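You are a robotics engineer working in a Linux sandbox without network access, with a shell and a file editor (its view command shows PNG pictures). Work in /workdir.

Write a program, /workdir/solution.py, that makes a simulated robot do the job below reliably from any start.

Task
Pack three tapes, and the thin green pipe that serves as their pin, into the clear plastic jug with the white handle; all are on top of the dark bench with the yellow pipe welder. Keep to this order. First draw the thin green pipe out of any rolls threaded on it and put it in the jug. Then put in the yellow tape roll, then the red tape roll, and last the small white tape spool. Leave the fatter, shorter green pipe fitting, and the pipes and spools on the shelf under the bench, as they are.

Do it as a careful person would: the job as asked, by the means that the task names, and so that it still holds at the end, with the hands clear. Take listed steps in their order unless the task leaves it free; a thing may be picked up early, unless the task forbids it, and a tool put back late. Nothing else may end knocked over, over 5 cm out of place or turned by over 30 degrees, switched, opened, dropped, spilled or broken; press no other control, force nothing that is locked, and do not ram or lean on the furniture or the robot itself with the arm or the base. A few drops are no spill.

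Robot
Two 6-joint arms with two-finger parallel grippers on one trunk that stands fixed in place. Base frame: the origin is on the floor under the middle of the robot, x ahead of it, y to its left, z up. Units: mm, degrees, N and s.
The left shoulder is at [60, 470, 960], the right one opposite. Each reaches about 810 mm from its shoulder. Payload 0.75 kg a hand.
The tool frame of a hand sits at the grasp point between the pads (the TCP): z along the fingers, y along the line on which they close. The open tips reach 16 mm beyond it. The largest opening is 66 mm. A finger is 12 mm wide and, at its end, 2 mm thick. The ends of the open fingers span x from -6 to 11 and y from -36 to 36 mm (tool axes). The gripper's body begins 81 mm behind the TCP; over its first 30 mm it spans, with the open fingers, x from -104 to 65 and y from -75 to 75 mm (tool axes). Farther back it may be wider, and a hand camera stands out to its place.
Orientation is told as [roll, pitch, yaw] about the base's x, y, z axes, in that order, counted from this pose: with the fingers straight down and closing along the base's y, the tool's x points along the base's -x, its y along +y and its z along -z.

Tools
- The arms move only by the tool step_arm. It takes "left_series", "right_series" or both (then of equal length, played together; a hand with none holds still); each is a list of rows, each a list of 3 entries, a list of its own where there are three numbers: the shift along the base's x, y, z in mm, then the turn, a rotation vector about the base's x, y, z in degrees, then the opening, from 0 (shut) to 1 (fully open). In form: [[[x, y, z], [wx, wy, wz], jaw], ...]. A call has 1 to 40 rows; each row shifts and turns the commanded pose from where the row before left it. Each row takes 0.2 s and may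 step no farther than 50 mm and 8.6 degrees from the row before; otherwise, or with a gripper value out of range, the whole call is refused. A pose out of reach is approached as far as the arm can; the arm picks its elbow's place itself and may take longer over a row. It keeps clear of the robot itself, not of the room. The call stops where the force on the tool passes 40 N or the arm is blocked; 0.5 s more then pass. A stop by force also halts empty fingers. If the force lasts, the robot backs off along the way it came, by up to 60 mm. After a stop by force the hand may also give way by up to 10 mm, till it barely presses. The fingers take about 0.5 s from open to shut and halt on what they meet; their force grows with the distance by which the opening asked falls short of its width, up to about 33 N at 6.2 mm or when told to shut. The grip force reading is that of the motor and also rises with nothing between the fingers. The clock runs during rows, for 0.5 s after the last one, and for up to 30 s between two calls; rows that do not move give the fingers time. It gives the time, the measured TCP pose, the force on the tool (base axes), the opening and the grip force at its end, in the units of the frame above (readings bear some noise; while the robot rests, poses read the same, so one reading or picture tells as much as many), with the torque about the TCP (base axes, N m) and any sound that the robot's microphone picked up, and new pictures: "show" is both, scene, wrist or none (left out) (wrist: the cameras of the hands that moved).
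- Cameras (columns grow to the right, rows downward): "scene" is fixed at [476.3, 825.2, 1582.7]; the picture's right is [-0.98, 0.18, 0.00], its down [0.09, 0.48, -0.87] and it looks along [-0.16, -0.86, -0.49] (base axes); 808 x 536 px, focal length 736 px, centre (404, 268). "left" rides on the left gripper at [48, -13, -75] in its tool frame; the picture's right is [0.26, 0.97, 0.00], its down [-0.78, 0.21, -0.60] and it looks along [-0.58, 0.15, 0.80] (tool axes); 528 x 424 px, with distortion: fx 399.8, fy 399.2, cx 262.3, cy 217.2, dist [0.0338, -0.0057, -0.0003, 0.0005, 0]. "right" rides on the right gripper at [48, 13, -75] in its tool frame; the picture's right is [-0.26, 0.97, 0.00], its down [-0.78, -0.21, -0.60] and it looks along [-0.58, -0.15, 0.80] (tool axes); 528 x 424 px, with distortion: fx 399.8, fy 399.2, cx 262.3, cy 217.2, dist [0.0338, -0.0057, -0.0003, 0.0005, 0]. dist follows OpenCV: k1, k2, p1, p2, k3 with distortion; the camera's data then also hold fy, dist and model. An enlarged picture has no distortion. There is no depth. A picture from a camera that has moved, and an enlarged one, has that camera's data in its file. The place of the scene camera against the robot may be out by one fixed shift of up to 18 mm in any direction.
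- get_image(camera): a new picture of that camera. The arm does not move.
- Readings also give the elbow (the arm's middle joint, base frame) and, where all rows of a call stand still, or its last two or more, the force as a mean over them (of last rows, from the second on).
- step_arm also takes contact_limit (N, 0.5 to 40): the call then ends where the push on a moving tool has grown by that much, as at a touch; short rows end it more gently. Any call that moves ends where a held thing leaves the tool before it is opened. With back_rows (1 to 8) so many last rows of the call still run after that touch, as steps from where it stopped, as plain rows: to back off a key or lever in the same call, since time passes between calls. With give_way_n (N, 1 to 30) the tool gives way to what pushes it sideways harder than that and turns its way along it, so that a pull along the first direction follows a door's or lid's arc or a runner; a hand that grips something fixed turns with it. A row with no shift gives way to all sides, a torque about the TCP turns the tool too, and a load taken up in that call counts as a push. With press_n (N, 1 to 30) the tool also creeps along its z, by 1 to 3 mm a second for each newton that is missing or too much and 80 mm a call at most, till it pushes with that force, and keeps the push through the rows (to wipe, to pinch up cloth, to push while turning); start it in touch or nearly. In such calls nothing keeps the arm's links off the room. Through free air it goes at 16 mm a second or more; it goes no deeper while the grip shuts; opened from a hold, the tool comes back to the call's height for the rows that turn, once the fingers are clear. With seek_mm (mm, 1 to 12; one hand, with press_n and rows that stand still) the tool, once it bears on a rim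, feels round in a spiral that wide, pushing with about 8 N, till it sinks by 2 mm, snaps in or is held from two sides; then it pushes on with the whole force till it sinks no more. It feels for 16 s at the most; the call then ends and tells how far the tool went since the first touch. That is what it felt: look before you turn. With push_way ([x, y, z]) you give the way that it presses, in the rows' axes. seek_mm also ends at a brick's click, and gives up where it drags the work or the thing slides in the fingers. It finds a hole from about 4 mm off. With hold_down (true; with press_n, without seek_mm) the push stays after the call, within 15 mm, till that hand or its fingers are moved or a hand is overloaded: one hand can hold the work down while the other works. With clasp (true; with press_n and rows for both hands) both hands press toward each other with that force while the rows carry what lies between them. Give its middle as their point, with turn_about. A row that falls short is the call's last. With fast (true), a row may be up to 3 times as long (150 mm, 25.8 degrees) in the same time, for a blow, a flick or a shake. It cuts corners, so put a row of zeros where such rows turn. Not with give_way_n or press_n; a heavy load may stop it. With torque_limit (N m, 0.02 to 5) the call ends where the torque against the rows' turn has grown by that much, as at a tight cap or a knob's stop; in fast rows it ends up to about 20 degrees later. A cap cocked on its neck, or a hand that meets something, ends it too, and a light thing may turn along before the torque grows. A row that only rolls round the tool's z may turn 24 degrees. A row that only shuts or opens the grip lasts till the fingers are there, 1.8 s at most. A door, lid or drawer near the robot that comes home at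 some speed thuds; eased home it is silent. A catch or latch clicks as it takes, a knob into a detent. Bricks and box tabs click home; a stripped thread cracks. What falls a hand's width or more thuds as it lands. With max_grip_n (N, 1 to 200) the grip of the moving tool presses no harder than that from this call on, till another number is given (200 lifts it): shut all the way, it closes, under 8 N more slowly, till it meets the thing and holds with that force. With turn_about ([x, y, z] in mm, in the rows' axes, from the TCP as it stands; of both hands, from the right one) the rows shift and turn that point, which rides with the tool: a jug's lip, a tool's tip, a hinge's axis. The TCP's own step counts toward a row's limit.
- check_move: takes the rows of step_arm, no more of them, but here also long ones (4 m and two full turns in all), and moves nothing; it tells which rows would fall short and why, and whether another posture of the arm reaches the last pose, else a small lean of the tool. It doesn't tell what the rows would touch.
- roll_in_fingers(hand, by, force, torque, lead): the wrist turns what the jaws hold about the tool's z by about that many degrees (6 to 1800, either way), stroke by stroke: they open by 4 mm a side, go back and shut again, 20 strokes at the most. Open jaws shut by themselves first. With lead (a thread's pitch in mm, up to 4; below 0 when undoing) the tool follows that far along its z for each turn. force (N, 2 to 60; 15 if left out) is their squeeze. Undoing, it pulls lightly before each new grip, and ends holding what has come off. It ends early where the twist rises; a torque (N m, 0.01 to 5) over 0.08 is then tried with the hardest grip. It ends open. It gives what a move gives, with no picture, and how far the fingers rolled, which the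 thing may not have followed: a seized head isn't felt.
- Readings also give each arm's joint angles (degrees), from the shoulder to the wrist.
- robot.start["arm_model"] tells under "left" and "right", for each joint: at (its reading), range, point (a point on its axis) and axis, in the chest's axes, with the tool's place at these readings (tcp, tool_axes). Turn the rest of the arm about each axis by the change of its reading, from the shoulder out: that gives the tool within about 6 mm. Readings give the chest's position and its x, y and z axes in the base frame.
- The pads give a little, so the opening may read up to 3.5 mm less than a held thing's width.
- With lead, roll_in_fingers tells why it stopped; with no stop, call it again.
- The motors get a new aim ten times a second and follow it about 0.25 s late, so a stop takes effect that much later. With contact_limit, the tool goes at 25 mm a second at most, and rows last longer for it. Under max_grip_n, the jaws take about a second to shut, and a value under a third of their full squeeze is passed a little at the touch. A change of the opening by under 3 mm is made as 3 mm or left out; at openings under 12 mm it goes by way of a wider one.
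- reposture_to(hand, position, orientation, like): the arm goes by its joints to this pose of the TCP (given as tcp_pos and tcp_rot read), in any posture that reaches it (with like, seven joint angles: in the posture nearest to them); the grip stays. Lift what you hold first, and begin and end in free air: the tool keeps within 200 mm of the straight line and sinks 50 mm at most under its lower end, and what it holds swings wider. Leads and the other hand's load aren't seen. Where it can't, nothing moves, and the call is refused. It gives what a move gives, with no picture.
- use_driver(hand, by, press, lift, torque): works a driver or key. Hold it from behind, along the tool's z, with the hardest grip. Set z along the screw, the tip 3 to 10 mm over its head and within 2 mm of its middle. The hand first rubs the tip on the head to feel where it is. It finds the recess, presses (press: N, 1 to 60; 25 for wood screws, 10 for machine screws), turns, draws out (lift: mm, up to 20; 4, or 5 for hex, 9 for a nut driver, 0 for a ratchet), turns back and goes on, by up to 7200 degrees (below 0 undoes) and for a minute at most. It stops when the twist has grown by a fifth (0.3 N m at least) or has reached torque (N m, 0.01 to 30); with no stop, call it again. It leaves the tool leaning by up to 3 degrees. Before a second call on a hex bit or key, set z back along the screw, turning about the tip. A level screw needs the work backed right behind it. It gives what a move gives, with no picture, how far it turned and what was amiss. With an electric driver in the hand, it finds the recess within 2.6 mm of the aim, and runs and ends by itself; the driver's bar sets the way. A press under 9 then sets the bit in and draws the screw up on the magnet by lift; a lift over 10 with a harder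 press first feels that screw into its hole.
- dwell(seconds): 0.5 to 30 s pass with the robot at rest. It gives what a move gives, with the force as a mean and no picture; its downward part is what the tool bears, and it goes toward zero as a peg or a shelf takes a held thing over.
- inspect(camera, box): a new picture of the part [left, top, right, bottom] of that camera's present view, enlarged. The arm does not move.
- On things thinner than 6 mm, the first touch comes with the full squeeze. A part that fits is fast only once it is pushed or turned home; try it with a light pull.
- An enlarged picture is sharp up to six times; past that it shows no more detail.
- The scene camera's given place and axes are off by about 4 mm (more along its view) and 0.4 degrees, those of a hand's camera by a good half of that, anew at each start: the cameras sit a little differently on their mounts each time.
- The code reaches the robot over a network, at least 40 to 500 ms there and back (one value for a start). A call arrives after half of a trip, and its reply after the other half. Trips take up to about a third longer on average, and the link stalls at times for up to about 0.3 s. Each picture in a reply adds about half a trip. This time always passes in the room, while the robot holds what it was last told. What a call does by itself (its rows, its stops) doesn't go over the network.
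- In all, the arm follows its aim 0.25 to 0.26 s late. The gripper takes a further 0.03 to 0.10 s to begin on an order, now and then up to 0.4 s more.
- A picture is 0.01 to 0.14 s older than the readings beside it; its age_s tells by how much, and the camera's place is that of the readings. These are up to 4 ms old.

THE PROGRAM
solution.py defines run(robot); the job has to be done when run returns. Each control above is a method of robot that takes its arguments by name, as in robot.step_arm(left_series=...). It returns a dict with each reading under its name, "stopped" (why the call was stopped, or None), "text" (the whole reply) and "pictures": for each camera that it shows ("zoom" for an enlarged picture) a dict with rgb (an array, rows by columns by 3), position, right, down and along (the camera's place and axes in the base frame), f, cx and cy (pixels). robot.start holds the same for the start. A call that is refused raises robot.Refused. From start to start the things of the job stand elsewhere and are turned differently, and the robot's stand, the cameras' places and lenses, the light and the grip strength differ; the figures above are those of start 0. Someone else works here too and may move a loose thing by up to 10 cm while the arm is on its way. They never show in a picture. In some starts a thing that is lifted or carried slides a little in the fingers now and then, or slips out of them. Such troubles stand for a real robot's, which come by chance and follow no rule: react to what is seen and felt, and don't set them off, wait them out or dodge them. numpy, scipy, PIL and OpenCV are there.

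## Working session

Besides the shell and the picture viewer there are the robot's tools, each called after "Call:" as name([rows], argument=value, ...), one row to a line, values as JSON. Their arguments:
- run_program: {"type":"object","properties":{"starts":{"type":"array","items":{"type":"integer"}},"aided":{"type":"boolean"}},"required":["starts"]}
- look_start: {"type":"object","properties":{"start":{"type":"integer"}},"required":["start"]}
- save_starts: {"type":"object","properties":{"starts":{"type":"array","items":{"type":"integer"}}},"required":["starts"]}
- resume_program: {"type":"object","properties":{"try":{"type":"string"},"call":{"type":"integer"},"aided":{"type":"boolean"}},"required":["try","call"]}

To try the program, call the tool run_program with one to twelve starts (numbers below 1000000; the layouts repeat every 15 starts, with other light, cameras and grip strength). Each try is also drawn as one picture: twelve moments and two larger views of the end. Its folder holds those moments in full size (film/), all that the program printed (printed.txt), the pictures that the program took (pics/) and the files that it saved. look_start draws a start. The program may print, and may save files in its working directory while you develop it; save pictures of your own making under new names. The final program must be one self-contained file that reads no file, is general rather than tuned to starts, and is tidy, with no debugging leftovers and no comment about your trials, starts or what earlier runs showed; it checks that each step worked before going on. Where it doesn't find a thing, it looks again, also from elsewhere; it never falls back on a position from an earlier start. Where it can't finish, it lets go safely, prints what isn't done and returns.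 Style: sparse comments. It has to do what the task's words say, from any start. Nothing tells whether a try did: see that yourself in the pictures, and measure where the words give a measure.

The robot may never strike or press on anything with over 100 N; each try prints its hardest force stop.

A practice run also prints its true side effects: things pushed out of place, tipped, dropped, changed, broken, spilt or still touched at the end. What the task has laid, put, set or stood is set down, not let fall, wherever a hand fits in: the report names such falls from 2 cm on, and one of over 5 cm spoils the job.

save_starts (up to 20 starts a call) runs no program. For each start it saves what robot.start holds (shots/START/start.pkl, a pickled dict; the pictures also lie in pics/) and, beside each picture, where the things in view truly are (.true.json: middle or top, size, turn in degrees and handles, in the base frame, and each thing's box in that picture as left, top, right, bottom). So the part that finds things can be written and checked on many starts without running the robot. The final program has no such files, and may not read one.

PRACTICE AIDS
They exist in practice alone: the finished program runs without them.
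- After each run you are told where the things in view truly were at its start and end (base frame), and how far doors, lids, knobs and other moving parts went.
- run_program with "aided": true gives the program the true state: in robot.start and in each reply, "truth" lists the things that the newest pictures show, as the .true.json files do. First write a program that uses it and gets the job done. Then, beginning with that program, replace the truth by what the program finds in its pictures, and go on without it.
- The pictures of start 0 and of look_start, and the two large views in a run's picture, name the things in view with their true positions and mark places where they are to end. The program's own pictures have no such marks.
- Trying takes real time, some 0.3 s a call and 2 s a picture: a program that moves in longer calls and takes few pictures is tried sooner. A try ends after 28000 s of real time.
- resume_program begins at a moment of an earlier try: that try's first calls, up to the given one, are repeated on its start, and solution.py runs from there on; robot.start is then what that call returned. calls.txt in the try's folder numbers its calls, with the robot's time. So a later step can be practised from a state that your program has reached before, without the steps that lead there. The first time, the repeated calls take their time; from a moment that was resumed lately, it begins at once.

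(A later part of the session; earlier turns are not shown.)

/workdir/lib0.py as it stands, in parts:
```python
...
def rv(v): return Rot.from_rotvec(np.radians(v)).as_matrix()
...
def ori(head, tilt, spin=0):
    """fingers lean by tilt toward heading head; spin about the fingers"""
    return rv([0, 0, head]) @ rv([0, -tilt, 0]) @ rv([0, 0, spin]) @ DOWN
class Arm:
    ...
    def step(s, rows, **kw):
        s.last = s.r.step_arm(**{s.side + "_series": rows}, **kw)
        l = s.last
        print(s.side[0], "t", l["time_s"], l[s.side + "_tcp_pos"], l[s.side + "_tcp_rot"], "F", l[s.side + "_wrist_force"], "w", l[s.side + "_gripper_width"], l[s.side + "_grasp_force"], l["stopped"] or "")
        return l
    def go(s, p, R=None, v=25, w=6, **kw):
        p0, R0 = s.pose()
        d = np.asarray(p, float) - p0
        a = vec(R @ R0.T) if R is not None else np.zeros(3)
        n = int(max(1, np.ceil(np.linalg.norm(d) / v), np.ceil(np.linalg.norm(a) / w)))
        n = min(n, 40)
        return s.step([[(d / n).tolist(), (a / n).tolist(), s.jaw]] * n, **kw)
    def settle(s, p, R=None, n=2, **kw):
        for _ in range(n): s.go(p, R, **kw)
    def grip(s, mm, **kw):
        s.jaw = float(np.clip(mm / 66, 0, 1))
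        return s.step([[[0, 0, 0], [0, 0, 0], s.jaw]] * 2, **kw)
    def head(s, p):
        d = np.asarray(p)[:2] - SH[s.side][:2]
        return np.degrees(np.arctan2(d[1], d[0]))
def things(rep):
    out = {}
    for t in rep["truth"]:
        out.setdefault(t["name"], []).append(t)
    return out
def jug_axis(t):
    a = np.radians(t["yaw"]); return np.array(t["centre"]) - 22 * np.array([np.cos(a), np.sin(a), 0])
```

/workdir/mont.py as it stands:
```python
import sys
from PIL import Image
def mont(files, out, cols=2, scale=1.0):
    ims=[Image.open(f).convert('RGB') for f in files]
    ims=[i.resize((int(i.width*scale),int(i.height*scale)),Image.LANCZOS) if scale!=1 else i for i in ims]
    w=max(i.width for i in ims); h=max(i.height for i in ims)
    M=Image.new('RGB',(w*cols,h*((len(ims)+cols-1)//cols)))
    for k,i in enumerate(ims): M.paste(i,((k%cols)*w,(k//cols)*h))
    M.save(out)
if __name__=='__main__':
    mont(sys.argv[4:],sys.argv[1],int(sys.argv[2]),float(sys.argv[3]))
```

View /workdir/runs/003_start4/film.png

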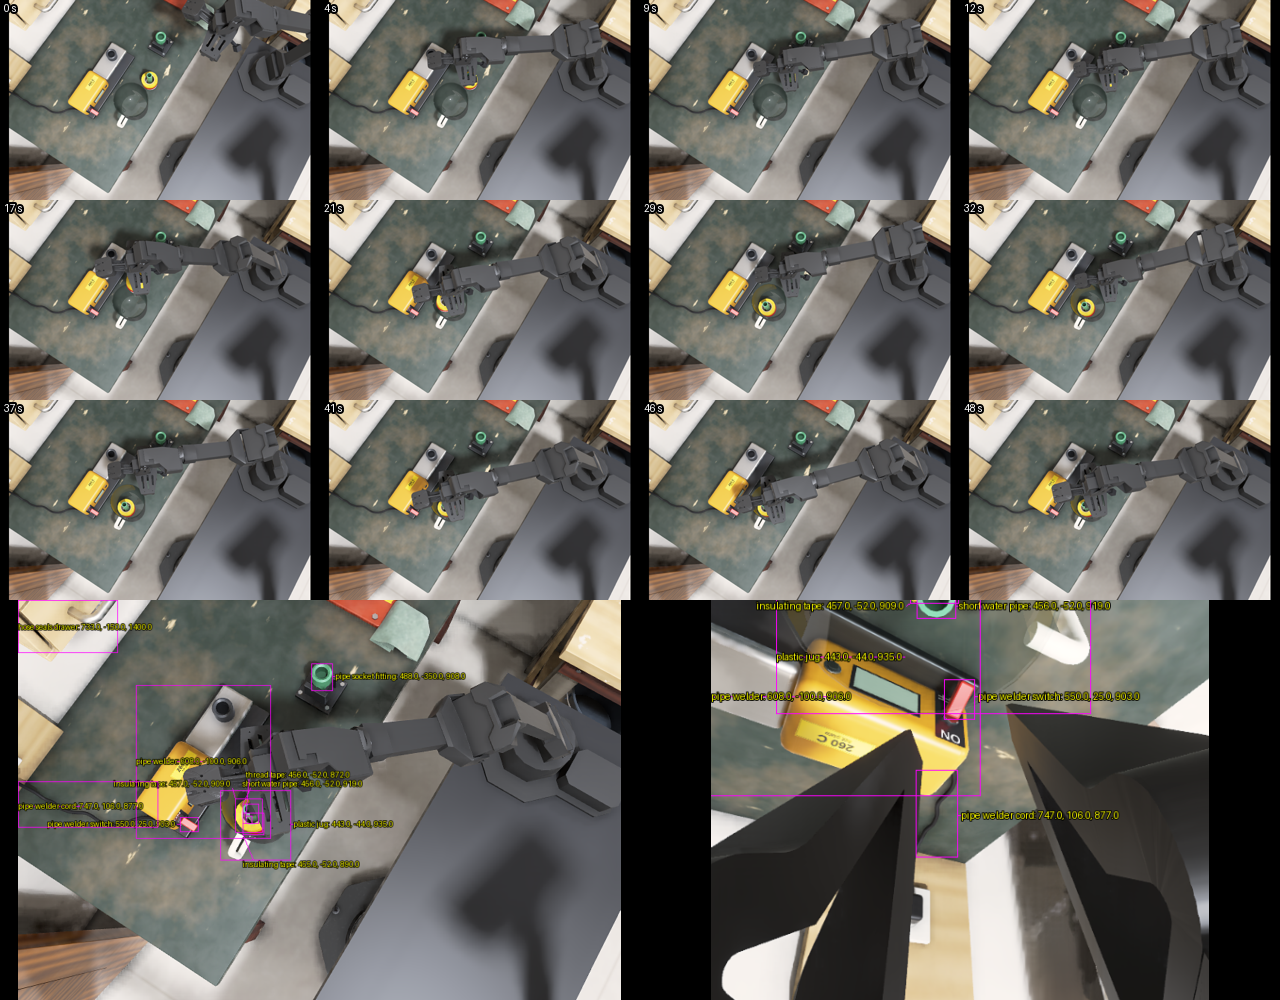

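```bash
cd /workdir; grep '^r t' runs/003_start4/printed.txt; ls runs/003_start4/pics | grep png | tr '\n' ' '
```

```text
r t 2.7 [432.6, -193.3, 1048.4] [0.3, 0.8, 36.2] F [-16.1, -11.2, -7.9] w 66.0 0.1 
r t 4.0 [440.1, -187.9, 1049.2] [0.3, -0.2, 36.7] F [-17.5, -12.1, -9.3] w 66.0 0.0 
r t 5.9 [442.5, -188.2, 991.3] [-0.1, -0.2, 36.5] F [6.4, 6.2, 6.1] w 66.0 0.1 
r t 7.3 [439.8, -190.7, 981.5] [-0.1, 0.6, 36.5] F [13.6, 11.3, 5.3] w 66.0 0.0 
r t 8.6 [438.3, -191.5, 967.2] [0.1, -0.7, 36.5] F [8.1, 4.5, 4.0] w 66.0 0.0 
r t 9.9 [438.4, -191.3, 964.2] [0.1, -0.6, 36.5] F [-2.4, -2.5, 4.3] w 66.0 0.0 
r t 11.9 [438.3, -191.2, 963.8] [0.1, -0.6, 36.5] F [-0.8, -1.4, 5.0] w 18.7 26.7 
r t 13.8 [439.8, -189.8, 1035.2] [0.1, 0.5, 36.5] F [-17.3, -13.4, -8.5] w 18.7 27.5 
r t 15.7 [440.4, -189.4, 1128.8] [0.1, 0.0, 36.5] F [-20.2, -15.9, -16.9] w 18.4 27.0 
r t 17.4 [439.2, -133.8, 1128.4] [0.0, -7.1, 41.0] F [-8.5, -7.3, -4.9] w 18.4 27.1 
r t 19.0 [436.8, -115.3, 1127.1] [0.0, -9.7, 42.7] F [-4.1, -4.8, -0.3] w 18.4 26.7 
r t 20.7 [441.3, -73.8, 1063.8] [0.3, -13.3, 45.6] F [22.0, 21.2, 11.3] w 18.4 27.6 
r t 22.0 [438.9, -75.9, 1076.6] [0.1, -14.8, 46.2] F [17.9, 18.9, 7.8] w 18.4 26.5 
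r t 23.7 [438.2, -76.4, 1078.7] [0.0, -15.0, 46.6] F [7.4, 8.1, -0.2] w 39.4 0.2 
r t 25.9 [439.1, -187.6, 1106.7] [-0.2, -1.0, 36.7] F [17.1, 14.6, 8.3] w 39.4 0.1 
r t 27.1 [437.5, -189.1, 1106.6] [-0.3, -0.7, 36.6] F [23.2, 17.9, 13.6] w 33.7 0.2 
r t 29.1 [423.8, -177.8, 969.0] [0.1, -0.9, 36.6] F [10.8, 7.2, 4.5] w 33.7 0.1 
r t 30.4 [421.9, -172.5, 964.0] [0.1, -0.6, 36.0] F [-14.5, -13.0, -4.8] w 33.7 0.1 
r t 31.9 [426.3, -168.5, 923.0] [0.1, -0.7, 36.3] F [2.9, 1.8, 6.0] w 33.7 0.0 
r t 33.2 [426.5, -168.1, 922.5] [0.1, -0.8, 36.5] F [2.6, 1.1, 10.7] w 33.3 0.0 
r t 35.0 [426.4, -168.1, 922.5] [0.1, -0.8, 36.5] F [3.1, 2.8, 11.7] w 0.0 18.9 
r t 37.3 [424.0, -171.1, 1036.5] [-0.3, 3.0, 36.6] F [-4.5, -3.8, -8.0] w 0.0 18.7 
r t 39.4 [429.7, -66.2, 1073.9] [0.2, -11.2, 45.9] F [-19.0, -20.6, -13.8] w 0.0 19.1 
r t 40.8 [430.1, -64.2, 1060.5] [-0.2, -10.3, 46.2] F [8.2, 7.6, 8.5] w 0.0 18.2 
r t 42.5 [429.2, -64.5, 991.4] [-0.3, -8.2, 46.3] F [20.2, 21.3, 5.7] w 0.0 19.3 
r t 43.8 [428.8, -63.9, 1004.7] [0.0, -9.1, 46.2] F [-0.7, -1.4, -8.2] w 0.0 19.0 
r t 45.5 [428.7, -63.6, 1009.9] [0.0, -9.8, 46.2] F [16.7, 16.7, 3.9] w 25.2 0.1 
r t 47.5 [428.5, -64.5, 1116.1] [0.4, -16.7, 46.0] F [-17.5, -17.9, -13.8] w 25.2 0.1 
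000_left.png 000_right.png 000_scene.png 001_right.png 001_scene.png 002_right.png 002_scene.png 003_right.png 003_scene.png 004_right.png 004_scene.png 005_right.png 005_scene.png 006_right.png 006_scene.png 007_right.png 007_scene.png 008_right.png 008_scene.png 009_right.png 009_scene.png 010_right.png 010_scene.png 011_right.png 011_scene.png 012_right.png 012_scene.png 013_right.png 013_scene.png 014_right.png 014_scene.png 017_right.png 017_scene.png 018_right.png 018_scene.png 019_right.png 019_scene.png 020_right.png 020_scene.png 021_right.png 021_scene.png 022_right.png 022_scene.png 023_right.png 023_scene.png 024_right.png 024_scene.png 025_right.png 025_scene.png 026_right.png 026_scene.png 027_right.png 027_scene.png 028_right.png 028_scene.png 
```

```bash
cd /workdir; python3 mont.py tmp/m.png 3 1 runs/003_start4/pics/0{02,04,07,08,09,13}_right.png
```

```text
(no output)
```

View /workdir/tmp/m.png

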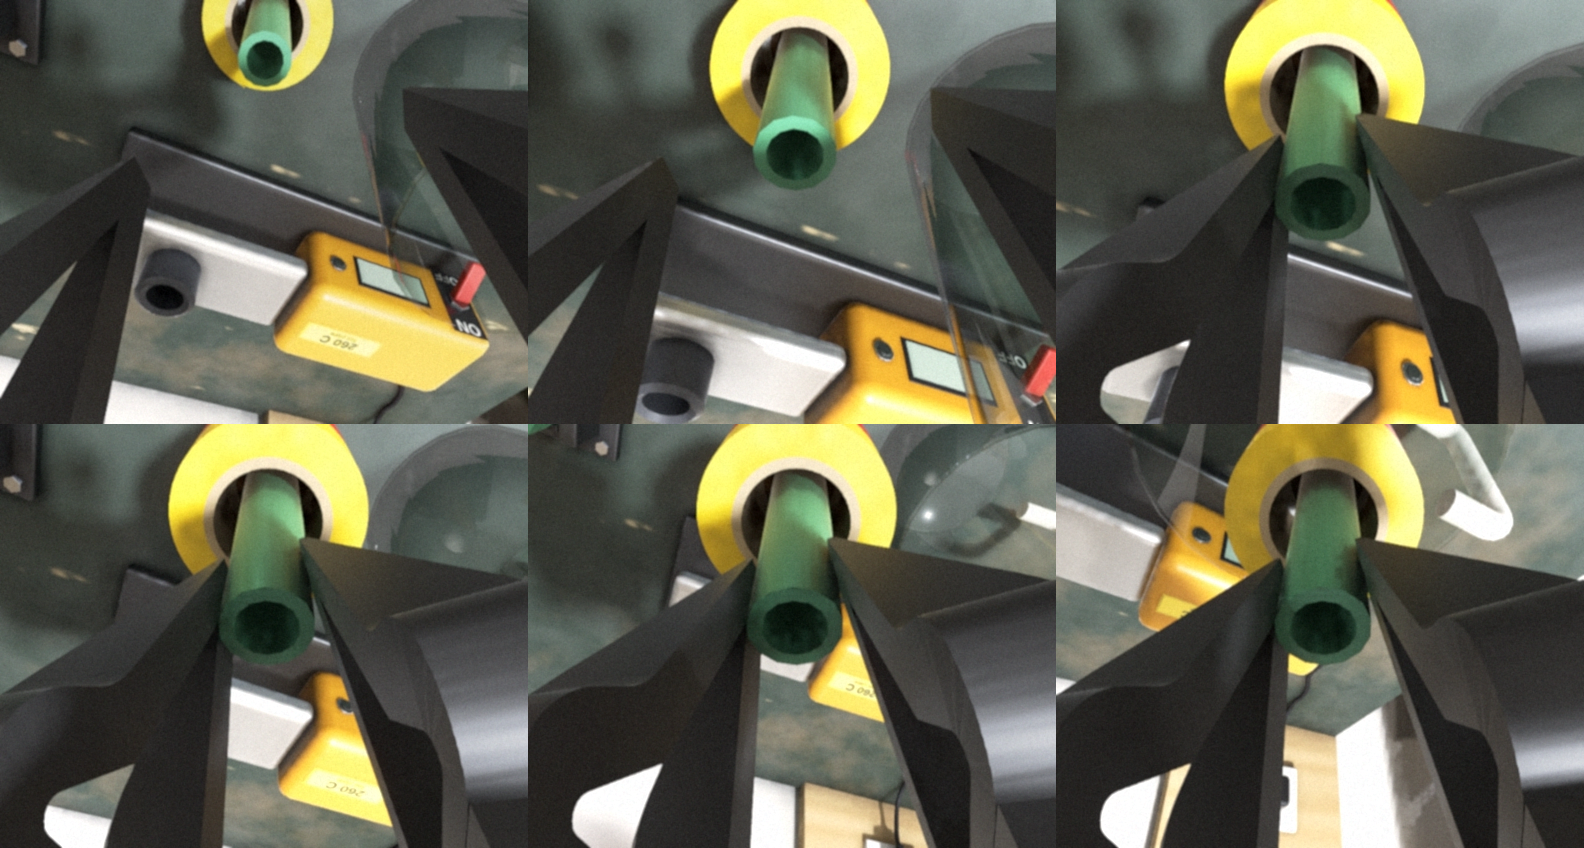

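```bash
cd /workdir; cat > exp2.py <<'E'
def show(A):
    print([(t["name"][:6], t["centre"], t.get("tilt")) for t in A.last["truth"] if "tape" in t["name"] or "water" in t["name"]])
def run(robot):
    A = Arm(robot, "right")
    T = things(robot.start)
    P = np.array(T["short water pipe"][0]["centre"])
    h = A.head(P)
    R = ori(h, 0)
    A.settle([P[0], P[1], 1030], R)
    A.settle([P[0], P[1], 960], R, show="both")
    A.grip(0, show="both"); show(A)
    for k in range(4):
        A.step([[[0, 0, 2], [0, 0, 0], 0]] * 5, show="both"); show(A)
    robot.dwell(seconds=5)
    A.step([[[0, 0, 2], [0, 0, 0], 0]] * 5, show="both"); show(A)
    A.step([[[0, 0, 15], [0, 0, 0], 0], [[0, 0, -15], [0, 0, 0], 0]] * 5, show="both"); show(A)
E
cat lib0.py exp2.py > solution.py
```

```text
(no output)
```

Call:
run_program(starts=[6,8,19], aided=true)

```text
start 6: the program ran to its end; ended at 25 s after 12 calls; force stops 0; side effects: nipple is still touched; picture: runs/004_start6/film.png
truly, at the start (base frame, mm): short water pipe middle [338.0, -140.0, 915.0], turned -90.0 degrees; plastic jug middle [335.0, 30.0, 935.0], turned 144.0 degrees; insulating tape middle [340.0, -140.0, 904.0], turned 90.0 degrees; insulating tape middle [340.0, -140.0, 885.0], turned 90.0 degrees; thread tape middle [338.0, -140.0, 868.0], turned 90.0 degrees; pipe socket fitting middle [388.0, -300.0, 908.0], turned -90.0 degrees; plumbing rag middle [312.0, -499.0, 869.0], its own corners [[311.0, -448.0, 861.0], [308.0, -454.0, 862.0], [287.0, -464.0, 861.0], [275.0, -457.0, 861.0]], 28% lying open; tile wedges drawer middle [633.0, -300.0, 1400.0], slid to 0.0 (shut 0.0, open 179.0); hose seals drawer middle [633.0, -100.0, 1400.0], slid to 0.0 (shut 0.0,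 open 179.0); cold clips drawer middle [633.0, -300.0, 1485.0], slid to 0.0 (shut 0.0, open 179.0); spare elbows drawer middle [633.0, -500.0, 1400.0], slid to 0.0 (shut 0.0, open 179.0)
truly, at the end (base frame, mm): short water pipe middle [333.0, -135.0, 955.0], turned -89.0 degrees; plastic jug middle [335.0, 30.0, 935.0], turned 144.0 degrees; insulating tape middle [335.0, -135.0, 944.0], turned 91.0 degrees; insulating tape middle [334.0, -135.0, 925.0], turned 91.0 degrees; thread tape middle [332.0, -135.0, 908.0], turned 91.0 degrees; pipe socket fitting middle [388.0, -300.0, 908.0], turned -90.0 degrees; pipe welder middle [508.0, -50.0, 906.0], turned -90.0 degrees; pipe welder switch middle [450.0, 75.0, 903.0], turned to -0.0 degrees (shut 0.0, open 50.0); plumbing rag middle [312.0, -499.0, 869.0], its own corners [[311.0, -448.0, 861.0], [308.0, -454.0, 862.0], [287.0, -464.0, 861.0], [275.0, -457.0, 861.0]], 28% lying open; pipe welder cord middle [647.0, 156.0, 877.0]
truly, parts that move: tile wedges drawer slides from 0 (shut) to 179 (open) mm: 0 at the start, 0 to 0 on the way, 0 at the end; hose seals drawer slides from 0 (shut) to 179 (open) mm: 0 at the start, 0 to 0 on the way, 0 at the end; cold clips drawer slides from 0 (shut) to 179 (open) mm: 0 at the start, 0 to 0 on the way, 0 at the end; spare elbows drawer slides from 0 (shut) to 179 (open) mm: 0 at the start, 0 to 0 on the way, 0 at the end; pipe welder switch turns from 0 (shut) to 50 (open) degrees: -0 at the start, -0 to -0 on the way, -0 at the end
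r t 2.6 [334.8, -145.0, 1028.4] [0.5, 0.6, 49.6] F [-9.1, -11.1, -4.8] w 65.9 0.1 
r t 3.5 [338.2, -137.8, 1029.5] [0.3, -0.2, 50.1] F [-9.3, -12.6, -6.9] w 65.9 0.2 
r t 4.8 [339.4, -137.9, 965.4] [-0.3, -0.6, 50.1] F [1.6, 0.2, 6.5] w 65.9 0.2 
r t 5.8 [337.6, -139.8, 958.8] [-0.3, -0.1, 49.7] F [0.8, 0.4, 5.9] w 65.9 0.0 
r t 7.5 [337.7, -139.9, 957.7] [0.0, 0.1, 49.9] F [-0.5, -0.6, 3.4] w 18.4 31.1 
[('short ', [334.0, -135.0, 915.0], 0), ('insula', [335.0, -135.0, 904.0], 1), ('insula', [335.0, -135.0, 885.0], 1), ('thread', [333.0, -135.0, 868.0], 1)]
r t 9.3 [335.3, -142.7, 958.3] [-0.1, 1.1, 49.9] F [-6.1, -7.6, -6.3] w 18.4 31.0 
[('short ', [331.0, -139.0, 916.0], 1), ('insula', [332.0, -139.0, 905.0], 1), ('insula', [332.0, -139.0, 886.0], 1), ('thread', [330.0, -139.0, 869.0], 1)]
r t 11.1 [335.7, -142.6, 965.7] [-0.1, 1.6, 49.9] F [-4.1, -4.3, -8.0] w 18.2 31.1 
[('short ', [331.0, -139.0, 923.0], 1), ('insula', [332.0, -139.0, 913.0], 1), ('insula', [332.0, -139.0, 894.0], 1), ('thread', [330.0, -139.0, 876.0], 1)]
r t 12.9 [336.4, -141.5, 974.8] [-0.1, 1.7, 49.9] F [-2.8, -4.9, -7.6] w 18.2 31.2 
[('short ', [331.0, -138.0, 932.0], 1), ('insula', [333.0, -138.0, 921.0], 2), ('insula', [332.0, -138.0, 902.0], 2), ('thread', [330.0, -138.0, 885.0], 2)]
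r t 14.8 [336.4, -141.4, 982.5] [-0.1, 2.0, 49.9] F [-1.8, -2.3, -8.4] w 18.2 31.0 
[('short ', [331.0, -138.0, 940.0], 2), ('insula', [333.0, -138.0, 929.0], 2), ('insula', [332.0, -138.0, 910.0], 2), ('thread', [330.0, -138.0, 893.0], 2)]
r t 22.3 [336.6, -141.1, 991.4] [-0.1, 2.1, 49.9] F [0.0, -0.2, -8.1] w 18.2 30.6 
[('short ', [331.0, -137.0, 949.0], 2), ('insula', [332.0, -137.0, 938.0], 2), ('insula', [332.0, -138.0, 919.0], 2), ('thread', [330.0, -138.0, 902.0], 2)]
r t 25.1 [338.6, -138.9, 998.7] [-0.1, 1.5, 49.9] F [8.0, 10.5, 2.7] w 18.2 31.4 
[('short ', [333.0, -135.0, 956.0], 1), ('insula', [335.0, -135.0, 945.0], 2), ('insula', [334.0, -135.0, 926.0], 2), ('thread', [332.0, -135.0, 909.0], 2)]

start 8: the program ran to its end; ended at 23 s after 12 calls; force stops 0; side effects: nipple is still touched; picture: runs/004_start8/film.png
truly, at the start (base frame, mm): short water pipe middle [388.0, -140.0, 915.0], turned -90.0 degrees; plastic jug middle [370.0, 59.0, 935.0], turned 95.0 degrees; insulating tape middle [390.0, -140.0, 904.0], turned 90.0 degrees; insulating tape middle [390.0, -140.0, 885.0], turned 90.0 degrees; thread tape middle [388.0, -140.0, 868.0], turned 90.0 degrees; pipe socket fitting middle [438.0, -300.0, 908.0], turned -90.0 degrees; plumbing rag middle [362.0, -499.0, 869.0], its own corners [[361.0, -448.0, 861.0], [358.0, -454.0, 862.0], [337.0, -464.0, 861.0], [325.0, -457.0, 861.0]], 28% lying open
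truly, at the end (base frame, mm): short water pipe middle [393.0, -142.0, 958.0], turned -93.0 degrees; plastic jug middle [370.0, 59.0, 935.0], turned 95.0 degrees; insulating tape middle [395.0, -143.0, 948.0], turned 87.0 degrees; insulating tape middle [395.0, -143.0, 929.0], turned 87.0 degrees; thread tape middle [393.0, -143.0, 911.0], turned 87.0 degrees; pipe socket fitting middle [438.0, -300.0, 908.0], turned -90.0 degrees; pipe welder middle [558.0, -50.0, 906.0], turned -90.0 degrees; pipe welder switch middle [500.0, 75.0, 903.0], turned to -0.0 degrees (shut 0.0, open 50.0); plumbing rag middle [362.0, -499.0, 869.0], its own corners [[361.0, -448.0, 861.0], [358.0, -454.0, 862.0], [337.0, -464.0, 861.0], [325.0, -457.0, 861.0]], 28% lying open; pipe welder cord middle [697.0, 156.0, 877.0]
truly, parts that move: pipe welder switch turns from 0 (shut) to 50 (open) degrees: -0 at the start, -0 to -0 on the way, -0 at the end
r t 2.4 [384.8, -143.1, 1029.6] [0.8, 0.8, 44.9] F [-14.2, -13.3, -5.2] w 65.9 0.2 
r t 3.2 [388.8, -140.5, 1029.5] [0.4, 0.1, 45.2] F [-13.8, -13.9, -6.4] w 65.9 0.1 
r t 4.3 [387.9, -138.6, 966.0] [0.1, -1.0, 45.2] F [1.9, 1.3, 6.7] w 65.9 0.0 
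r t 5.2 [388.1, -139.2, 959.3] [-0.3, -0.3, 45.2] F [3.1, 2.1, 6.3] w 65.9 0.1 
r t 6.7 [387.6, -139.8, 957.2] [-0.3, 0.1, 45.2] F [-0.3, -1.7, 3.2] w 18.4 31.7 
[('short ', [391.0, -143.0, 915.0], 1), ('insula', [393.0, -143.0, 905.0], 1), ('insula', [392.0, -143.0, 886.0], 1), ('thread', [391.0, -143.0, 868.0], 1)]
r t 8.4 [386.1, -141.5, 958.9] [-0.3, 0.9, 45.2] F [-11.0, -11.2, -6.5] w 18.4 31.6 
[('short ', [389.0, -145.0, 917.0], 1), ('insula', [391.0, -145.0, 906.0], 1), ('insula', [390.0, -145.0, 887.0], 1), ('thread', [388.0, -145.0, 870.0], 1)]
r t 10.1 [385.7, -141.9, 965.5] [-0.3, 1.4, 45.2] F [-8.5, -8.5, -7.3] w 18.4 32.2 
[('short ', [389.0, -146.0, 923.0], 2), ('insula', [391.0, -147.0, 912.0], 2), ('insula', [391.0, -147.0, 893.0], 2), ('thread', [389.0, -147.0, 876.0], 2)]
r t 11.8 [386.1, -141.5, 975.0] [-0.3, 1.6, 45.2] F [-6.7, -7.9, -8.0] w 18.4 31.7 
[('short ', [390.0, -146.0, 932.0], 2), ('insula', [391.0, -147.0, 922.0], 2), ('insula', [391.0, -147.0, 903.0], 2), ('thread', [389.0, -147.0, 885.0], 2)]
r t 13.4 [386.5, -140.8, 983.8] [-0.3, 1.6, 45.2] F [-8.0, -8.0, -9.0] w 18.4 31.8 
[('short ', [390.0, -146.0, 941.0], 2), ('insula', [392.0, -146.0, 930.0], 2), ('insula', [391.0, -146.0, 911.0], 2), ('thread', [390.0, -147.0, 894.0], 2)]
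r t 20.7 [386.9, -140.7, 993.0] [-0.3, 1.6, 45.2] F [-7.0, -6.8, -8.6] w 18.4 31.7 
[('short ', [390.0, -145.0, 950.0], 2), ('insula', [392.0, -146.0, 940.0], 2), ('insula', [392.0, -146.0, 921.0], 2), ('thread', [390.0, -147.0, 903.0], 2)]
r t 23.4 [389.3, -138.5, 1001.5] [-0.3, 0.8, 45.2] F [5.9, 7.2, 5.6] w 18.4 31.9 
[('short ', [393.0, -142.0, 959.0], 1), ('insula', [395.0, -143.0, 948.0], 1), ('insula', [395.0, -143.0, 929.0], 1), ('thread', [393.0, -143.0, 912.0], 1)]

start 19: the program ran to its end; ended at 30 s after 12 calls; force stops 0; side effects: nipple is still touched; picture: runs/004_start19/film.png
truly, at the start (base frame, mm): short water pipe middle [438.0, -190.0, 915.0], turned -90.0 degrees; plastic jug middle [437.0, -55.0, 935.0], turned 94.0 degrees; insulating tape middle [440.0, -190.0, 904.0], turned 90.0 degrees; insulating tape middle [440.0, -190.0, 885.0], turned 90.0 degrees; thread tape middle [438.0, -190.0, 868.0], turned 90.0 degrees; pipe socket fitting middle [488.0, -350.0, 908.0], turned -90.0 degrees; plumbing rag middle [412.0, -549.0, 869.0], its own corners [[411.0, -498.0, 861.0], [408.0, -504.0, 862.0], [387.0, -514.0, 861.0], [375.0, -507.0, 861.0]], 28% lying open
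truly, at the end (base frame, mm): short water pipe middle [438.0, -189.0, 956.0], turned -91.0 degrees; plastic jug middle [439.0, -47.0, 935.0], turned 94.0 degrees; insulating tape middle [439.0, -189.0, 945.0], turned 89.0 degrees; insulating tape middle [439.0, -190.0, 926.0], turned 89.0 degrees; thread tape middle [438.0, -191.0, 909.0], turned 89.0 degrees; pipe welder middle [608.0, -100.0, 906.0], turned -90.0 degrees; pipe welder switch middle [550.0, 25.0, 903.0], turned to -0.0 degrees (shut 0.0, open 50.0); plumbing rag middle [412.0, -549.0, 869.0], its own corners [[411.0, -498.0, 861.0], [408.0, -504.0, 862.0], [387.0, -514.0, 861.0], [375.0, -507.0, 861.0]], 28% lying open; pipe welder cord middle [747.0, 106.0, 877.0]
truly, parts that move: pipe welder switch turns from 0 (shut) to 50 (open) degrees: -0 at the start, -0 to -0 on the way, -0 at the end
r t 2.7 [432.9, -192.6, 1028.9] [0.4, 0.6, 36.4] F [-15.9, -11.0, -6.4] w 66.1 0.1 
r t 4.0 [438.4, -189.8, 1029.6] [0.3, -0.1, 36.4] F [-15.2, -11.2, -6.6] w 66.1 0.1 
r t 5.5 [440.7, -189.1, 965.4] [0.1, -0.8, 36.8] F [2.9, 1.8, 6.2] w 66.1 0.0 
r t 7.0 [438.9, -190.8, 958.2] [-0.1, 0.0, 36.3] F [3.4, 2.3, 6.1] w 66.1 0.1 
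r t 9.1 [438.5, -190.6, 957.1] [-0.4, 0.1, 36.3] F [7.4, 4.7, 10.1] w 18.5 33.0 
[('short ', [438.0, -190.0, 915.0], 1), ('insula', [440.0, -189.0, 904.0], 0), ('insula', [440.0, -190.0, 885.0], 0), ('thread', [438.0, -190.0, 868.0], 0)]
r t 11.4 [436.2, -192.3, 959.0] [-0.3, 1.0, 36.3] F [-13.0, -10.0, -6.1] w 18.5 32.5 
[('short ', [436.0, -192.0, 917.0], 1), ('insula', [437.0, -192.0, 906.0], 1), ('insula', [437.0, -192.0, 887.0], 1), ('thread', [435.0, -193.0, 870.0], 1)]
r t 13.7 [436.8, -191.8, 967.1] [-0.3, 1.2, 36.3] F [-11.0, -8.9, -7.0] w 18.5 33.4 
[('short ', [436.0, -191.0, 925.0], 1), ('insula', [438.0, -191.0, 914.0], 1), ('insula', [437.0, -192.0, 895.0], 1), ('thread', [436.0, -192.0, 878.0], 1)]
r t 16.0 [436.5, -191.9, 974.4] [-0.3, 1.5, 36.3] F [-9.1, -7.1, -7.4] w 18.5 33.4 
[('short ', [436.0, -191.0, 932.0], 2), ('insula', [437.0, -192.0, 922.0], 2), ('insula', [437.0, -192.0, 903.0], 2), ('thread', [435.0, -193.0, 885.0], 2)]
r t 18.3 [437.0, -191.1, 983.5] [-0.3, 1.6, 36.3] F [-7.5, -6.7, -8.7] w 18.5 33.2 
[('short ', [436.0, -191.0, 941.0], 2), ('insula', [438.0, -191.0, 931.0], 2), ('insula', [437.0, -192.0, 912.0], 2), ('thread', [435.0, -192.0, 894.0], 2)]
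r t 26.5 [437.5, -190.5, 994.1] [-0.3, 1.5, 36.3] F [-9.4, -7.5, -8.2] w 18.5 33.0 
[('short ', [437.0, -190.0, 952.0], 2), ('insula', [438.0, -190.0, 941.0], 2), ('insula', [438.0, -191.0, 922.0], 2), ('thread', [436.0, -192.0, 905.0], 2)]
r t 29.8 [438.5, -189.6, 998.4] [-0.3, 1.1, 36.3] F [10.7, 8.5, 3.9] w 18.5 32.8 
[('short ', [438.0, -189.0, 956.0], 2), ('insula', [440.0, -189.0, 946.0], 1), ('insula', [440.0, -190.0, 927.0], 1), ('thread', [438.0, -190.0, 909.0], 1)]
```

```bash
cd /workdir; sed -i 's/^        print(s.side\[0\], "t"\(.*\)$/        log(s.side[0], "t"\1/' lib0.py; cat >> lib0.py <<'E'
_F = open("log.txt", "w")
def log(*a):
    print(*a, file=_F, flush=True)
def show(A):
    log([(t["name"][:6], t["centre"], t.get("tilt")) for t in A.last["truth"] if "tape" in t["name"] or "water" in t["name"] or "jug" in t["name"]])
E
cat > exp3.py <<'E'
def run(robot):
    A = Arm(robot, "right"); B = Arm(robot, "left")
    T = things(robot.start)
    P = np.array(T["short water pipe"][0]["centre"]); J = jug_axis(T["plastic jug"][0])
    h = A.head(P)
    # left fork
    RL = ori(-35, 72)
    z = RL[:, 2]
    tip = np.array([P[0], P[1], 0]) - 12 * z * [1, 1, 0]
    B.go([250, 200, 1150], ori(-40, 40))
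    B.go(tip - 80 * z + [0, 0, 1000], RL)
    B.grip(42)
    B.settle(tip - 60 * z * [1, 1, 0] + [0, 0, 945], RL, show="both")
    B.settle(tip + [0, 0, 945], RL, show="both"); show(B)
    R = ori(90, 30, -50)
    R = rv(np.cross([0, 0, -1], [np.cos(np.radians(100)), np.sin(np.radians(100)), 0]) * 35) @ ori(100, 0)
    A.last = B.last
    A.settle(np.array([P[0], P[1], 960]) - 60 * R[:, 2], R, show="both")
    A.settle([P[0], P[1], 960], R, show="both")
    A.grip(0, show="both"); show(A)
    B.last = A.last
    for k in range(12):
        B.step([[[0, 0, -3], [0, 0, 0], B.jaw]] * 1)
    B.step([[[0, 0, 0], [0, 0, 0], B.jaw]] * 1, show="both"); show(B)
    for k in range(10):
        A.step([[[0, 0, 5], [0, 0, 0], 0]] * 1, show="scene"); show(A); log(A.last["left_tcp_pos"], A.last["left_wrist_force"])
    A.step([[[0, 0, 10], [0, 0, 0], 0]] * 4, show="both"); show(A)
    B.last = A.last
    B.step([[[0, 0, 5], [0, 0, 0], B.jaw]] * 6)
    B.go(tip - 120 * z + [0, 0, 1000], RL)
    B.go([250, 300, 1150], ori(-40, 40), show="both"); show(B)
    A.last = B.last
    A.go([P[0], P[1], 1150], ori(A.head(J), 35))
    A.settle([J[0] + 10, J[1], 1170], ori(A.head(J), 35), show="both"); show(A)
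    A.grip(40, show="both"); show(A)
    R = ori(h, 0)
    A.go([P[0], P[1], 1100], R)
    u = np.array([-np.sin(np.radians(h)), np.cos(np.radians(h)), 0])
    A.grip(34, show="both")
    P = np.array(things(A.last)["insulating tape"][0]["centre"])
    G = P - 24 * u
    A.settle([G[0], G[1], 950], R, show="both")
    A.settle([G[0], G[1], 918], R, show="both")
    A.grip(0, show="both"); show(A)
    A.go([G[0], G[1], 1060], R, show="both")
    G = J - 24 * u
    A.settle([G[0], G[1], 1060], ori(A.head(J), 25), show="both")
    A.settle([G[0], G[1], 1020], ori(A.head(J), 25), show="both"); show(A)
    A.grip(25, show="both"); show(A)
    A.go([G[0], G[1], 1100], ori(A.head(J), 25), show="both")
E
cat lib0.py exp3.py > solution.py
```

```text
(no output)
```

Call:
run_program(starts=[8], aided=true)

```text
start 8: the program ran to its end; ended at 74 s after 57 calls; force stops 0; side effects: none; picture: runs/005_start8/film.png
truly, at the start (base frame, mm): short water pipe middle [388.0, -140.0, 915.0], turned -90.0 degrees; plastic jug middle [370.0, 59.0, 935.0], turned 95.0 degrees; insulating tape middle [390.0, -140.0, 904.0], turned 90.0 degrees; insulating tape middle [390.0, -140.0, 885.0], turned 90.0 degrees; thread tape middle [388.0, -140.0, 868.0], turned 90.0 degrees; pipe socket fitting middle [438.0, -300.0, 908.0], turned -90.0 degrees; plumbing rag middle [362.0, -499.0, 869.0], its own corners [[361.0, -448.0, 861.0], [358.0, -454.0, 862.0], [337.0, -464.0, 861.0], [325.0, -457.0, 861.0]], 28% lying open
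truly, at the end (base frame, mm): short water pipe middle [386.0, 31.0, 919.0], turned -139.0 degrees; plastic jug middle [370.0, 59.0, 935.0], turned 95.0 degrees; insulating tape middle [378.0, 32.0, 965.0], turned 96.0 degrees; insulating tape middle [380.0, -146.0, 885.0], turned 92.0 degrees; thread tape middle [378.0, -142.0, 868.0], turned 84.0 degrees; pipe welder switch middle [500.0, 75.0, 903.0], turned to -0.0 degrees (shut 0.0, open 50.0); pipe welder middle [558.0, -50.0, 906.0], turned -90.0 degrees; pipe socket fitting middle [438.0, -300.0, 908.0], turned -90.0 degrees; pipe welder cord middle [697.0, 156.0, 877.0]; hose seals drawer middle [683.0, -100.0, 1400.0], slid to 0.0 (shut 0.0, open 179.0)
truly, parts that move: pipe welder switch turns from 0 (shut) to 50 (open) degrees: -0 at the start, -0 to -0 on the way, -0 at the end; hose seals drawer slides from 0 (shut) to 179 (open) mm: 0 at the start, 0 to 0 on the way, 0 at the end; tile wedges drawer slides from 0 (shut) to 179 (open) mm: 0 at the start, 0 to 0 on the way, 0 at the end
```

```bash
cd /workdir; sed "s/'short '/'P'/; s/'insula'/'I'/g; s/'thread'/'T'/; s/('plasti'[^)]*)//; s/\.0\b//g" runs/005_start8/log.txt | cut -c1-150
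```

```text
l t 3 [248.8, 203.6, 1152.8] [-0.3, -40.2, -39.7] F [0.7, -0.5, 7.6] w 65.9 0 
l t 6.4 [314.6, -90.6, 1015.9] [2, -70.9, -36.8] F [-2.7, 16, -0.1] w 65.9 0 
l t 7.6 [314.6, -92, 1016.8] [1.8, -71.4, -36.8] F [-2.3, 14.1, 1] w 42.1 0 
l t 8.8 [332.1, -101.6, 946.6] [0, -72, -34.7] F [-1.3, 3.8, 4] w 42.1 0 
l t 9.7 [332, -101.5, 944] [-0.2, -72.4, -34.9] F [0.8, -6.6, 2.7] w 42.1 0 
l t 10.9 [378.3, -130.6, 939.9] [0.7, -71.8, -35.8] F [-8, 18.3, 3.2] w 42.1 0 
l t 11.8 [379.9, -133.9, 944.9] [0.5, -71.7, -35.5] F [-7.2, 19.3, 2.6] w 42.1 0 
[('P', [388, -140, 915], 0), , ('I', [390, -140, 904], 0), ('I', [390, -140, 885], 0), ('T', [388, -140, 868], 0)]
r t 16.1 [389.4, -177.1, 1008.6] [1.4, -34.9, 99.2] F [-15.5, -6.5, -5.2] w 65.9 0.1 
r t 16.9 [393.6, -174.4, 1009] [0.6, -35.2, 99.7] F [-10.8, -7.3, -2.6] w 65.9 0.1 
r t 18.2 [391.1, -139.4, 967.5] [-0.8, -35.1, 100.6] F [2.1, -0.5, 5.7] w 65.9 0.1 
r t 19.1 [388.7, -139.1, 961.6] [-0.7, -35.4, 100.4] F [4.1, 1.2, 9.3] w 65.9 0 
r t 20.6 [387.6, -139.1, 959] [-0.3, -35.3, 100.2] F [-1.6, -1.9, 5.3] w 18.7 32.2 
[('P', [386, -141, 915], 0), , ('I', [387, -141, 904], 0), ('I', [388, -140, 885], 0), ('T', [386, -140, 868], 0)]
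l t 21.5 [378.9, -136.2, 942.7] [0.2, -71.7, -35.4] F [-4, 11.3, 4.7] w 42.1 0 
l t 22.2 [379.5, -135.9, 943.5] [-0.8, -72.1, -34.1] F [0.2, -0.9, 3] w 42.1 0 
l t 23 [379.4, -135.8, 943.2] [-1.3, -72.3, -33.7] F [1.1, -3.9, 5.3] w 42.1 0 
l t 23.8 [379.3, -135.8, 940.8] [-1.4, -72.3, -33.6] F [2.2, -4.6, 4.6] w 42.1 0 
l t 24.6 [379.1, -135.9, 936.3] [-0.8, -72.1, -34.2] F [-1.7, 2.8, 5.4] w 42.1 0.1 
l t 25.4 [379.2, -136.1, 933.9] [-0.9, -72.1, -34.1] F [-0.1, 0.9, 4.4] w 42.1 0 
l t 26.2 [379.2, -136.3, 933.3] [-1.8, -72.3, -33.2] F [2.1, -3.4, 4.6] w 42.1 0 
l t 26.9 [379.2, -136, 933.1] [-2.6, -72.7, -32.4] F [1.3, -3.9, 7] w 42.1 0 
l t 27.7 [379.3, -136.1, 932.9] [-2.6, -72.8, -32.5] F [-0.6, 3.8, 8.4] w 42.1 0.5 
l t 28.5 [379.5, -136.4, 932.9] [-2.6, -73.1, -32.5] F [-1.8, 5.9, 8.5] w 42.1 0 
l t 29.3 [379.7, -136.7, 932.9] [-2.9, -73.5, -32.3] F [0.6, 0.8, 10] w 42.1 0 
l t 30.1 [380.1, -137.1, 932.8] [-2.8, -73.7, -32.4] F [-1.7, 6.1, 12.2] w 42.1 0.1 
l t 30.9 [380.1, -137.2, 932.8] [-2.7, -73.8, -32.5] F [-2.3, 7.1, 11.8] w 42.1 0.5 
[('P', [386, -140, 915], 0), , ('I', [387, -141, 904], 0), ('I', [388, -141, 885], 0), ('T', [386, -140, 868], 0)]
r t 31.7 [387.7, -139.2, 959.1] [-0.3, -35.2, 100.3] F [-3.8, -1.2, -2.4] w 18.7 31.9 
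[('P', [386, -141, 915], 0), , ('I', [387, -141, 904], 0), ('I', [388, -141, 885], 0), ('T', [386, -141, 868], 0)]
[380.1, -137.2, 932.8] [-1.2, 6, 12]
r t 32.5 [386.6, -141.3, 959.1] [0.3, -34.6, 100.2] F [-8.8, -4.7, -7.4] w 18.7 32.2 
[('P', [385, -142, 915], 1), , ('I', [385, -143, 904], 0), ('I', [386, -142, 885], 0), ('T', [384, -142, 868], 0)]
[378.1, -138.3, 932.9] [-2.5, 5.6, 10.6]
r t 33.4 [385.6, -142.8, 959.6] [1, -33.9, 99.9] F [-15.4, -7.9, -13.2] w 18.4 32.2 
[('P', [383, -144, 916], 3), , ('I', [383, -143, 905], 0), ('I', [384, -143, 886], 0), ('T', [382, -143, 868], 0)]
[376.7, -139.3, 933.4] [-2.1, 4.9, 12.4]
r t 34.2 [385.3, -143.9, 960.2] [1.5, -33.6, 99.7] F [-14.2, -8.3, -15.6] w 18.4 31.9 
[('P', [382, -145, 916], 3), , ('I', [382, -144, 905], 1), ('I', [382, -144, 886], 1), ('T', [380, -143, 869], 1)]
[375.9, -139.9, 933.6] [-3, 4.2, 11.4]
r t 35 [385.2, -143.7, 962.7] [1.9, -33.4, 99.4] F [-15, -7.9, -15.9] w 18.4 32.4 
[('P', [382, -145, 918], 4), , ('I', [382, -144, 905], 2), ('I', [382, -143, 886], 2), ('T', [379, -143, 869], 2)]
[375.9, -140.1, 934] [-3.6, 4.4, 11.5]
r t 35.9 [385.4, -144.1, 964.2] [2.2, -33.2, 99.1] F [-10.7, -7, -16.8] w 18.4 32 
[('P', [382, -145, 920], 4), , ('I', [381, -144, 906], 3), ('I', [382, -143, 887], 3), ('T', [379, -143, 869], 3)]
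[375.9, -139.9, 934.2] [-2.3, 3.2, 12.3]
r t 36.8 [385.2, -144, 966.6] [2.6, -33.1, 98.9] F [-10.1, -6.2, -18.8] w 18.4 31.7 
[('P', [382, -145, 922], 5), , ('I', [381, -144, 906], 3), ('I', [381, -144, 887], 3), ('T', [378, -143, 869], 3)]
[375.9, -140, 934.4] [-3, 3.3, 11.7]
r t 37.6 [385.5, -143.3, 969.5] [2.9, -32.9, 98.7] F [-9, -4.8, -20] w 18.4 32.2 
[('P', [382, -145, 925], 5), , ('I', [381, -144, 906], 3), ('I', [381, -143, 887], 3), ('T', [378, -142, 870], 3)]
[376, -140, 934.6] [-2.1, 3.2, 12]
r t 38.4 [386.6, -142.3, 974.7] [3, -33.1, 98.6] F [-0.4, -0.9, -12.1] w 18.4 31.6 
[('P', [383, -144, 930], 5), , ('I', [382, -144, 904], 0), ('I', [381, -143, 885], 0), ('T', [378, -142, 868], 0)]
[376.9, -139.5, 933] [-1.1, 1.3, 11.9]
r t 39.3 [387.1, -139.7, 985.2] [2.8, -33.9, 98.3] F [0.3, 0.3, -9.6] w 18.4 31.6 
[('P', [383, -141, 941], 5), , ('I', [382, -143, 904], 0), ('I', [381, -143, 885], 0), ('T', [378, -142, 868], 0)]
[377, -139.4, 932.9] [-2, 0.7, 10.5]
r t 40.7 [389, -138, 1026.9] [2.8, -34.1, 98.3] F [-0.2, 0.2, -9.3] w 18.4 31.7 
[('P', [385, -139, 982], 5), , ('I', [382, -143, 904], 0), ('I', [381, -143, 885], 0), ('T', [379, -142, 868], 0)]
l t 42.5 [376.7, -136.4, 932.6] [1, -71.6, -35.8] F [-2.1, 3.2, -0.6] w 41.8 0 
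l t 44.5 [290, -70.9, 1032.4] [1.7, -71.3, -36.7] F [5.2, -17.5, -2.5] w 42.1 0.1 
l t 48.4 [250.6, 304.4, 1164.9] [-1.4, -40.4, -38.5] F [0.5, -0.9, -9.8] w 42.1 0 
[('P', [386, -139, 986], 5), , ('I', [379, -136, 904], 0), ('I', [380, -139, 885], 0), ('T', [379, -142, 868], 0)]
r t 50.6 [391.7, -137.1, 1146.4] [-1.8, -33.4, 59.6] F [0.9, 0, -9.3] w 18.4 31.9 
r t 52.8 [377.9, 28.4, 1179] [-1, -36.6, 58.9] F [-5.5, -8.8, -4.3] w 18.4 32.4 
r t 53.8 [378.1, 28.9, 1178.8] [-1, -36.7, 58.8] F [-4, -8.4, -3.7] w 18.4 32.4 
[('P', [383, 27, 1130], 5), , ('I', [379, -136, 904], 0), ('I', [380, -139, 885], 0), ('T', [379, -142, 868], 0)]
r t 55 [378.2, 29, 1178] [-1, -36.6, 58.7] F [-5.1, -9.1, -3.9] w 40.3 0.1 
[('P', [389, 33, 920], 4), , ('I', [379, -136, 904], 0), ('I', [380, -139, 885], 0), ('T', [379, -142, 868], 0)]
r t 57.3 [389.3, -131.4, 1087.9] [0.5, 1.1, 45.4] F [19.4, 20.2, 9.2] w 40.3 0 
r t 58.5 [387.8, -133.1, 1088] [0.5, 1.6, 45.4] F [8.2, 10.4, 1] w 34.2 0 
r t 60.4 [394.8, -156.5, 955.7] [-0.2, -0.2, 45.1] F [13.9, 13.4, 1.7] w 34.2 0.2 
r t 61.3 [396.2, -155.5, 955] [-0.2, -0.7, 45.1] F [6.4, 6, 2.5] w 34.2 0.1 
r t 62.3 [396.9, -152.9, 926.9] [-0.1, -1.6, 45.1] F [2.4, 0.7, 6.7] w 34.2 0 
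r t 63.2 [393.6, -154.6, 913.9] [0.2, 0.7, 45.1] F [-12.2, -12.9, -1.9] w 34.2 0.1 
r t 64.5 [393.4, -154.1, 914] [0.3, 0.7, 45] F [-4.2, -3.3, 2] w 13.7 32 
[('P', [386, 31, 919], 0), , ('I', [378, -143, 905], 1), ('I', [380, -146, 886], 1), ('T', [378, -142, 868], 1)]
r t 66.3 [397.7, -151.4, 1043.2] [0.2, 1.9, 45.4] F [-2, -1.3, -9] w 13.7 31.8 
r t 68.4 [389.3, 15.5, 1071.8] [-0.3, -25.9, 58.2] F [-13.6, -21.2, -9.5] w 13.7 32 
r t 69.3 [389.7, 20.4, 1063.2] [-0.2, -25.8, 58.4] F [-4.3, -6.1, 0.7] w 13.7 31.8 
r t 70.4 [387, 25.2, 1012] [0, -24.3, 58.6] F [10.2, 13.2, 6.5] w 13.7 32.4 
r t 71.3 [387.4, 23.6, 1008.7] [0.4, -24, 58.6] F [13.9, 22.3, 5.9] w 13.7 31.8 
[('P', [386, 31, 919], 0), , ('I', [372, 34, 997], 24), ('I', [380, -146, 885], 0), ('T', [378, -142, 868], 0)]
r t 72.5 [387.4, 23.4, 1008.9] [0.4, -24, 58.5] F [4.9, 7.5, -2.1] w 24.5 0.1 
[('P', [387, 31, 919], 1), , ('I', [379, 31, 965], 57), ('I', [380, -146, 885], 0), ('T', [378, -142, 868], 0)]
r t 74 [386.4, 16.2, 1117.9] [0.1, -26.7, 58.6] F [-16, -22.6, -14.3] w 24.8 0 
```

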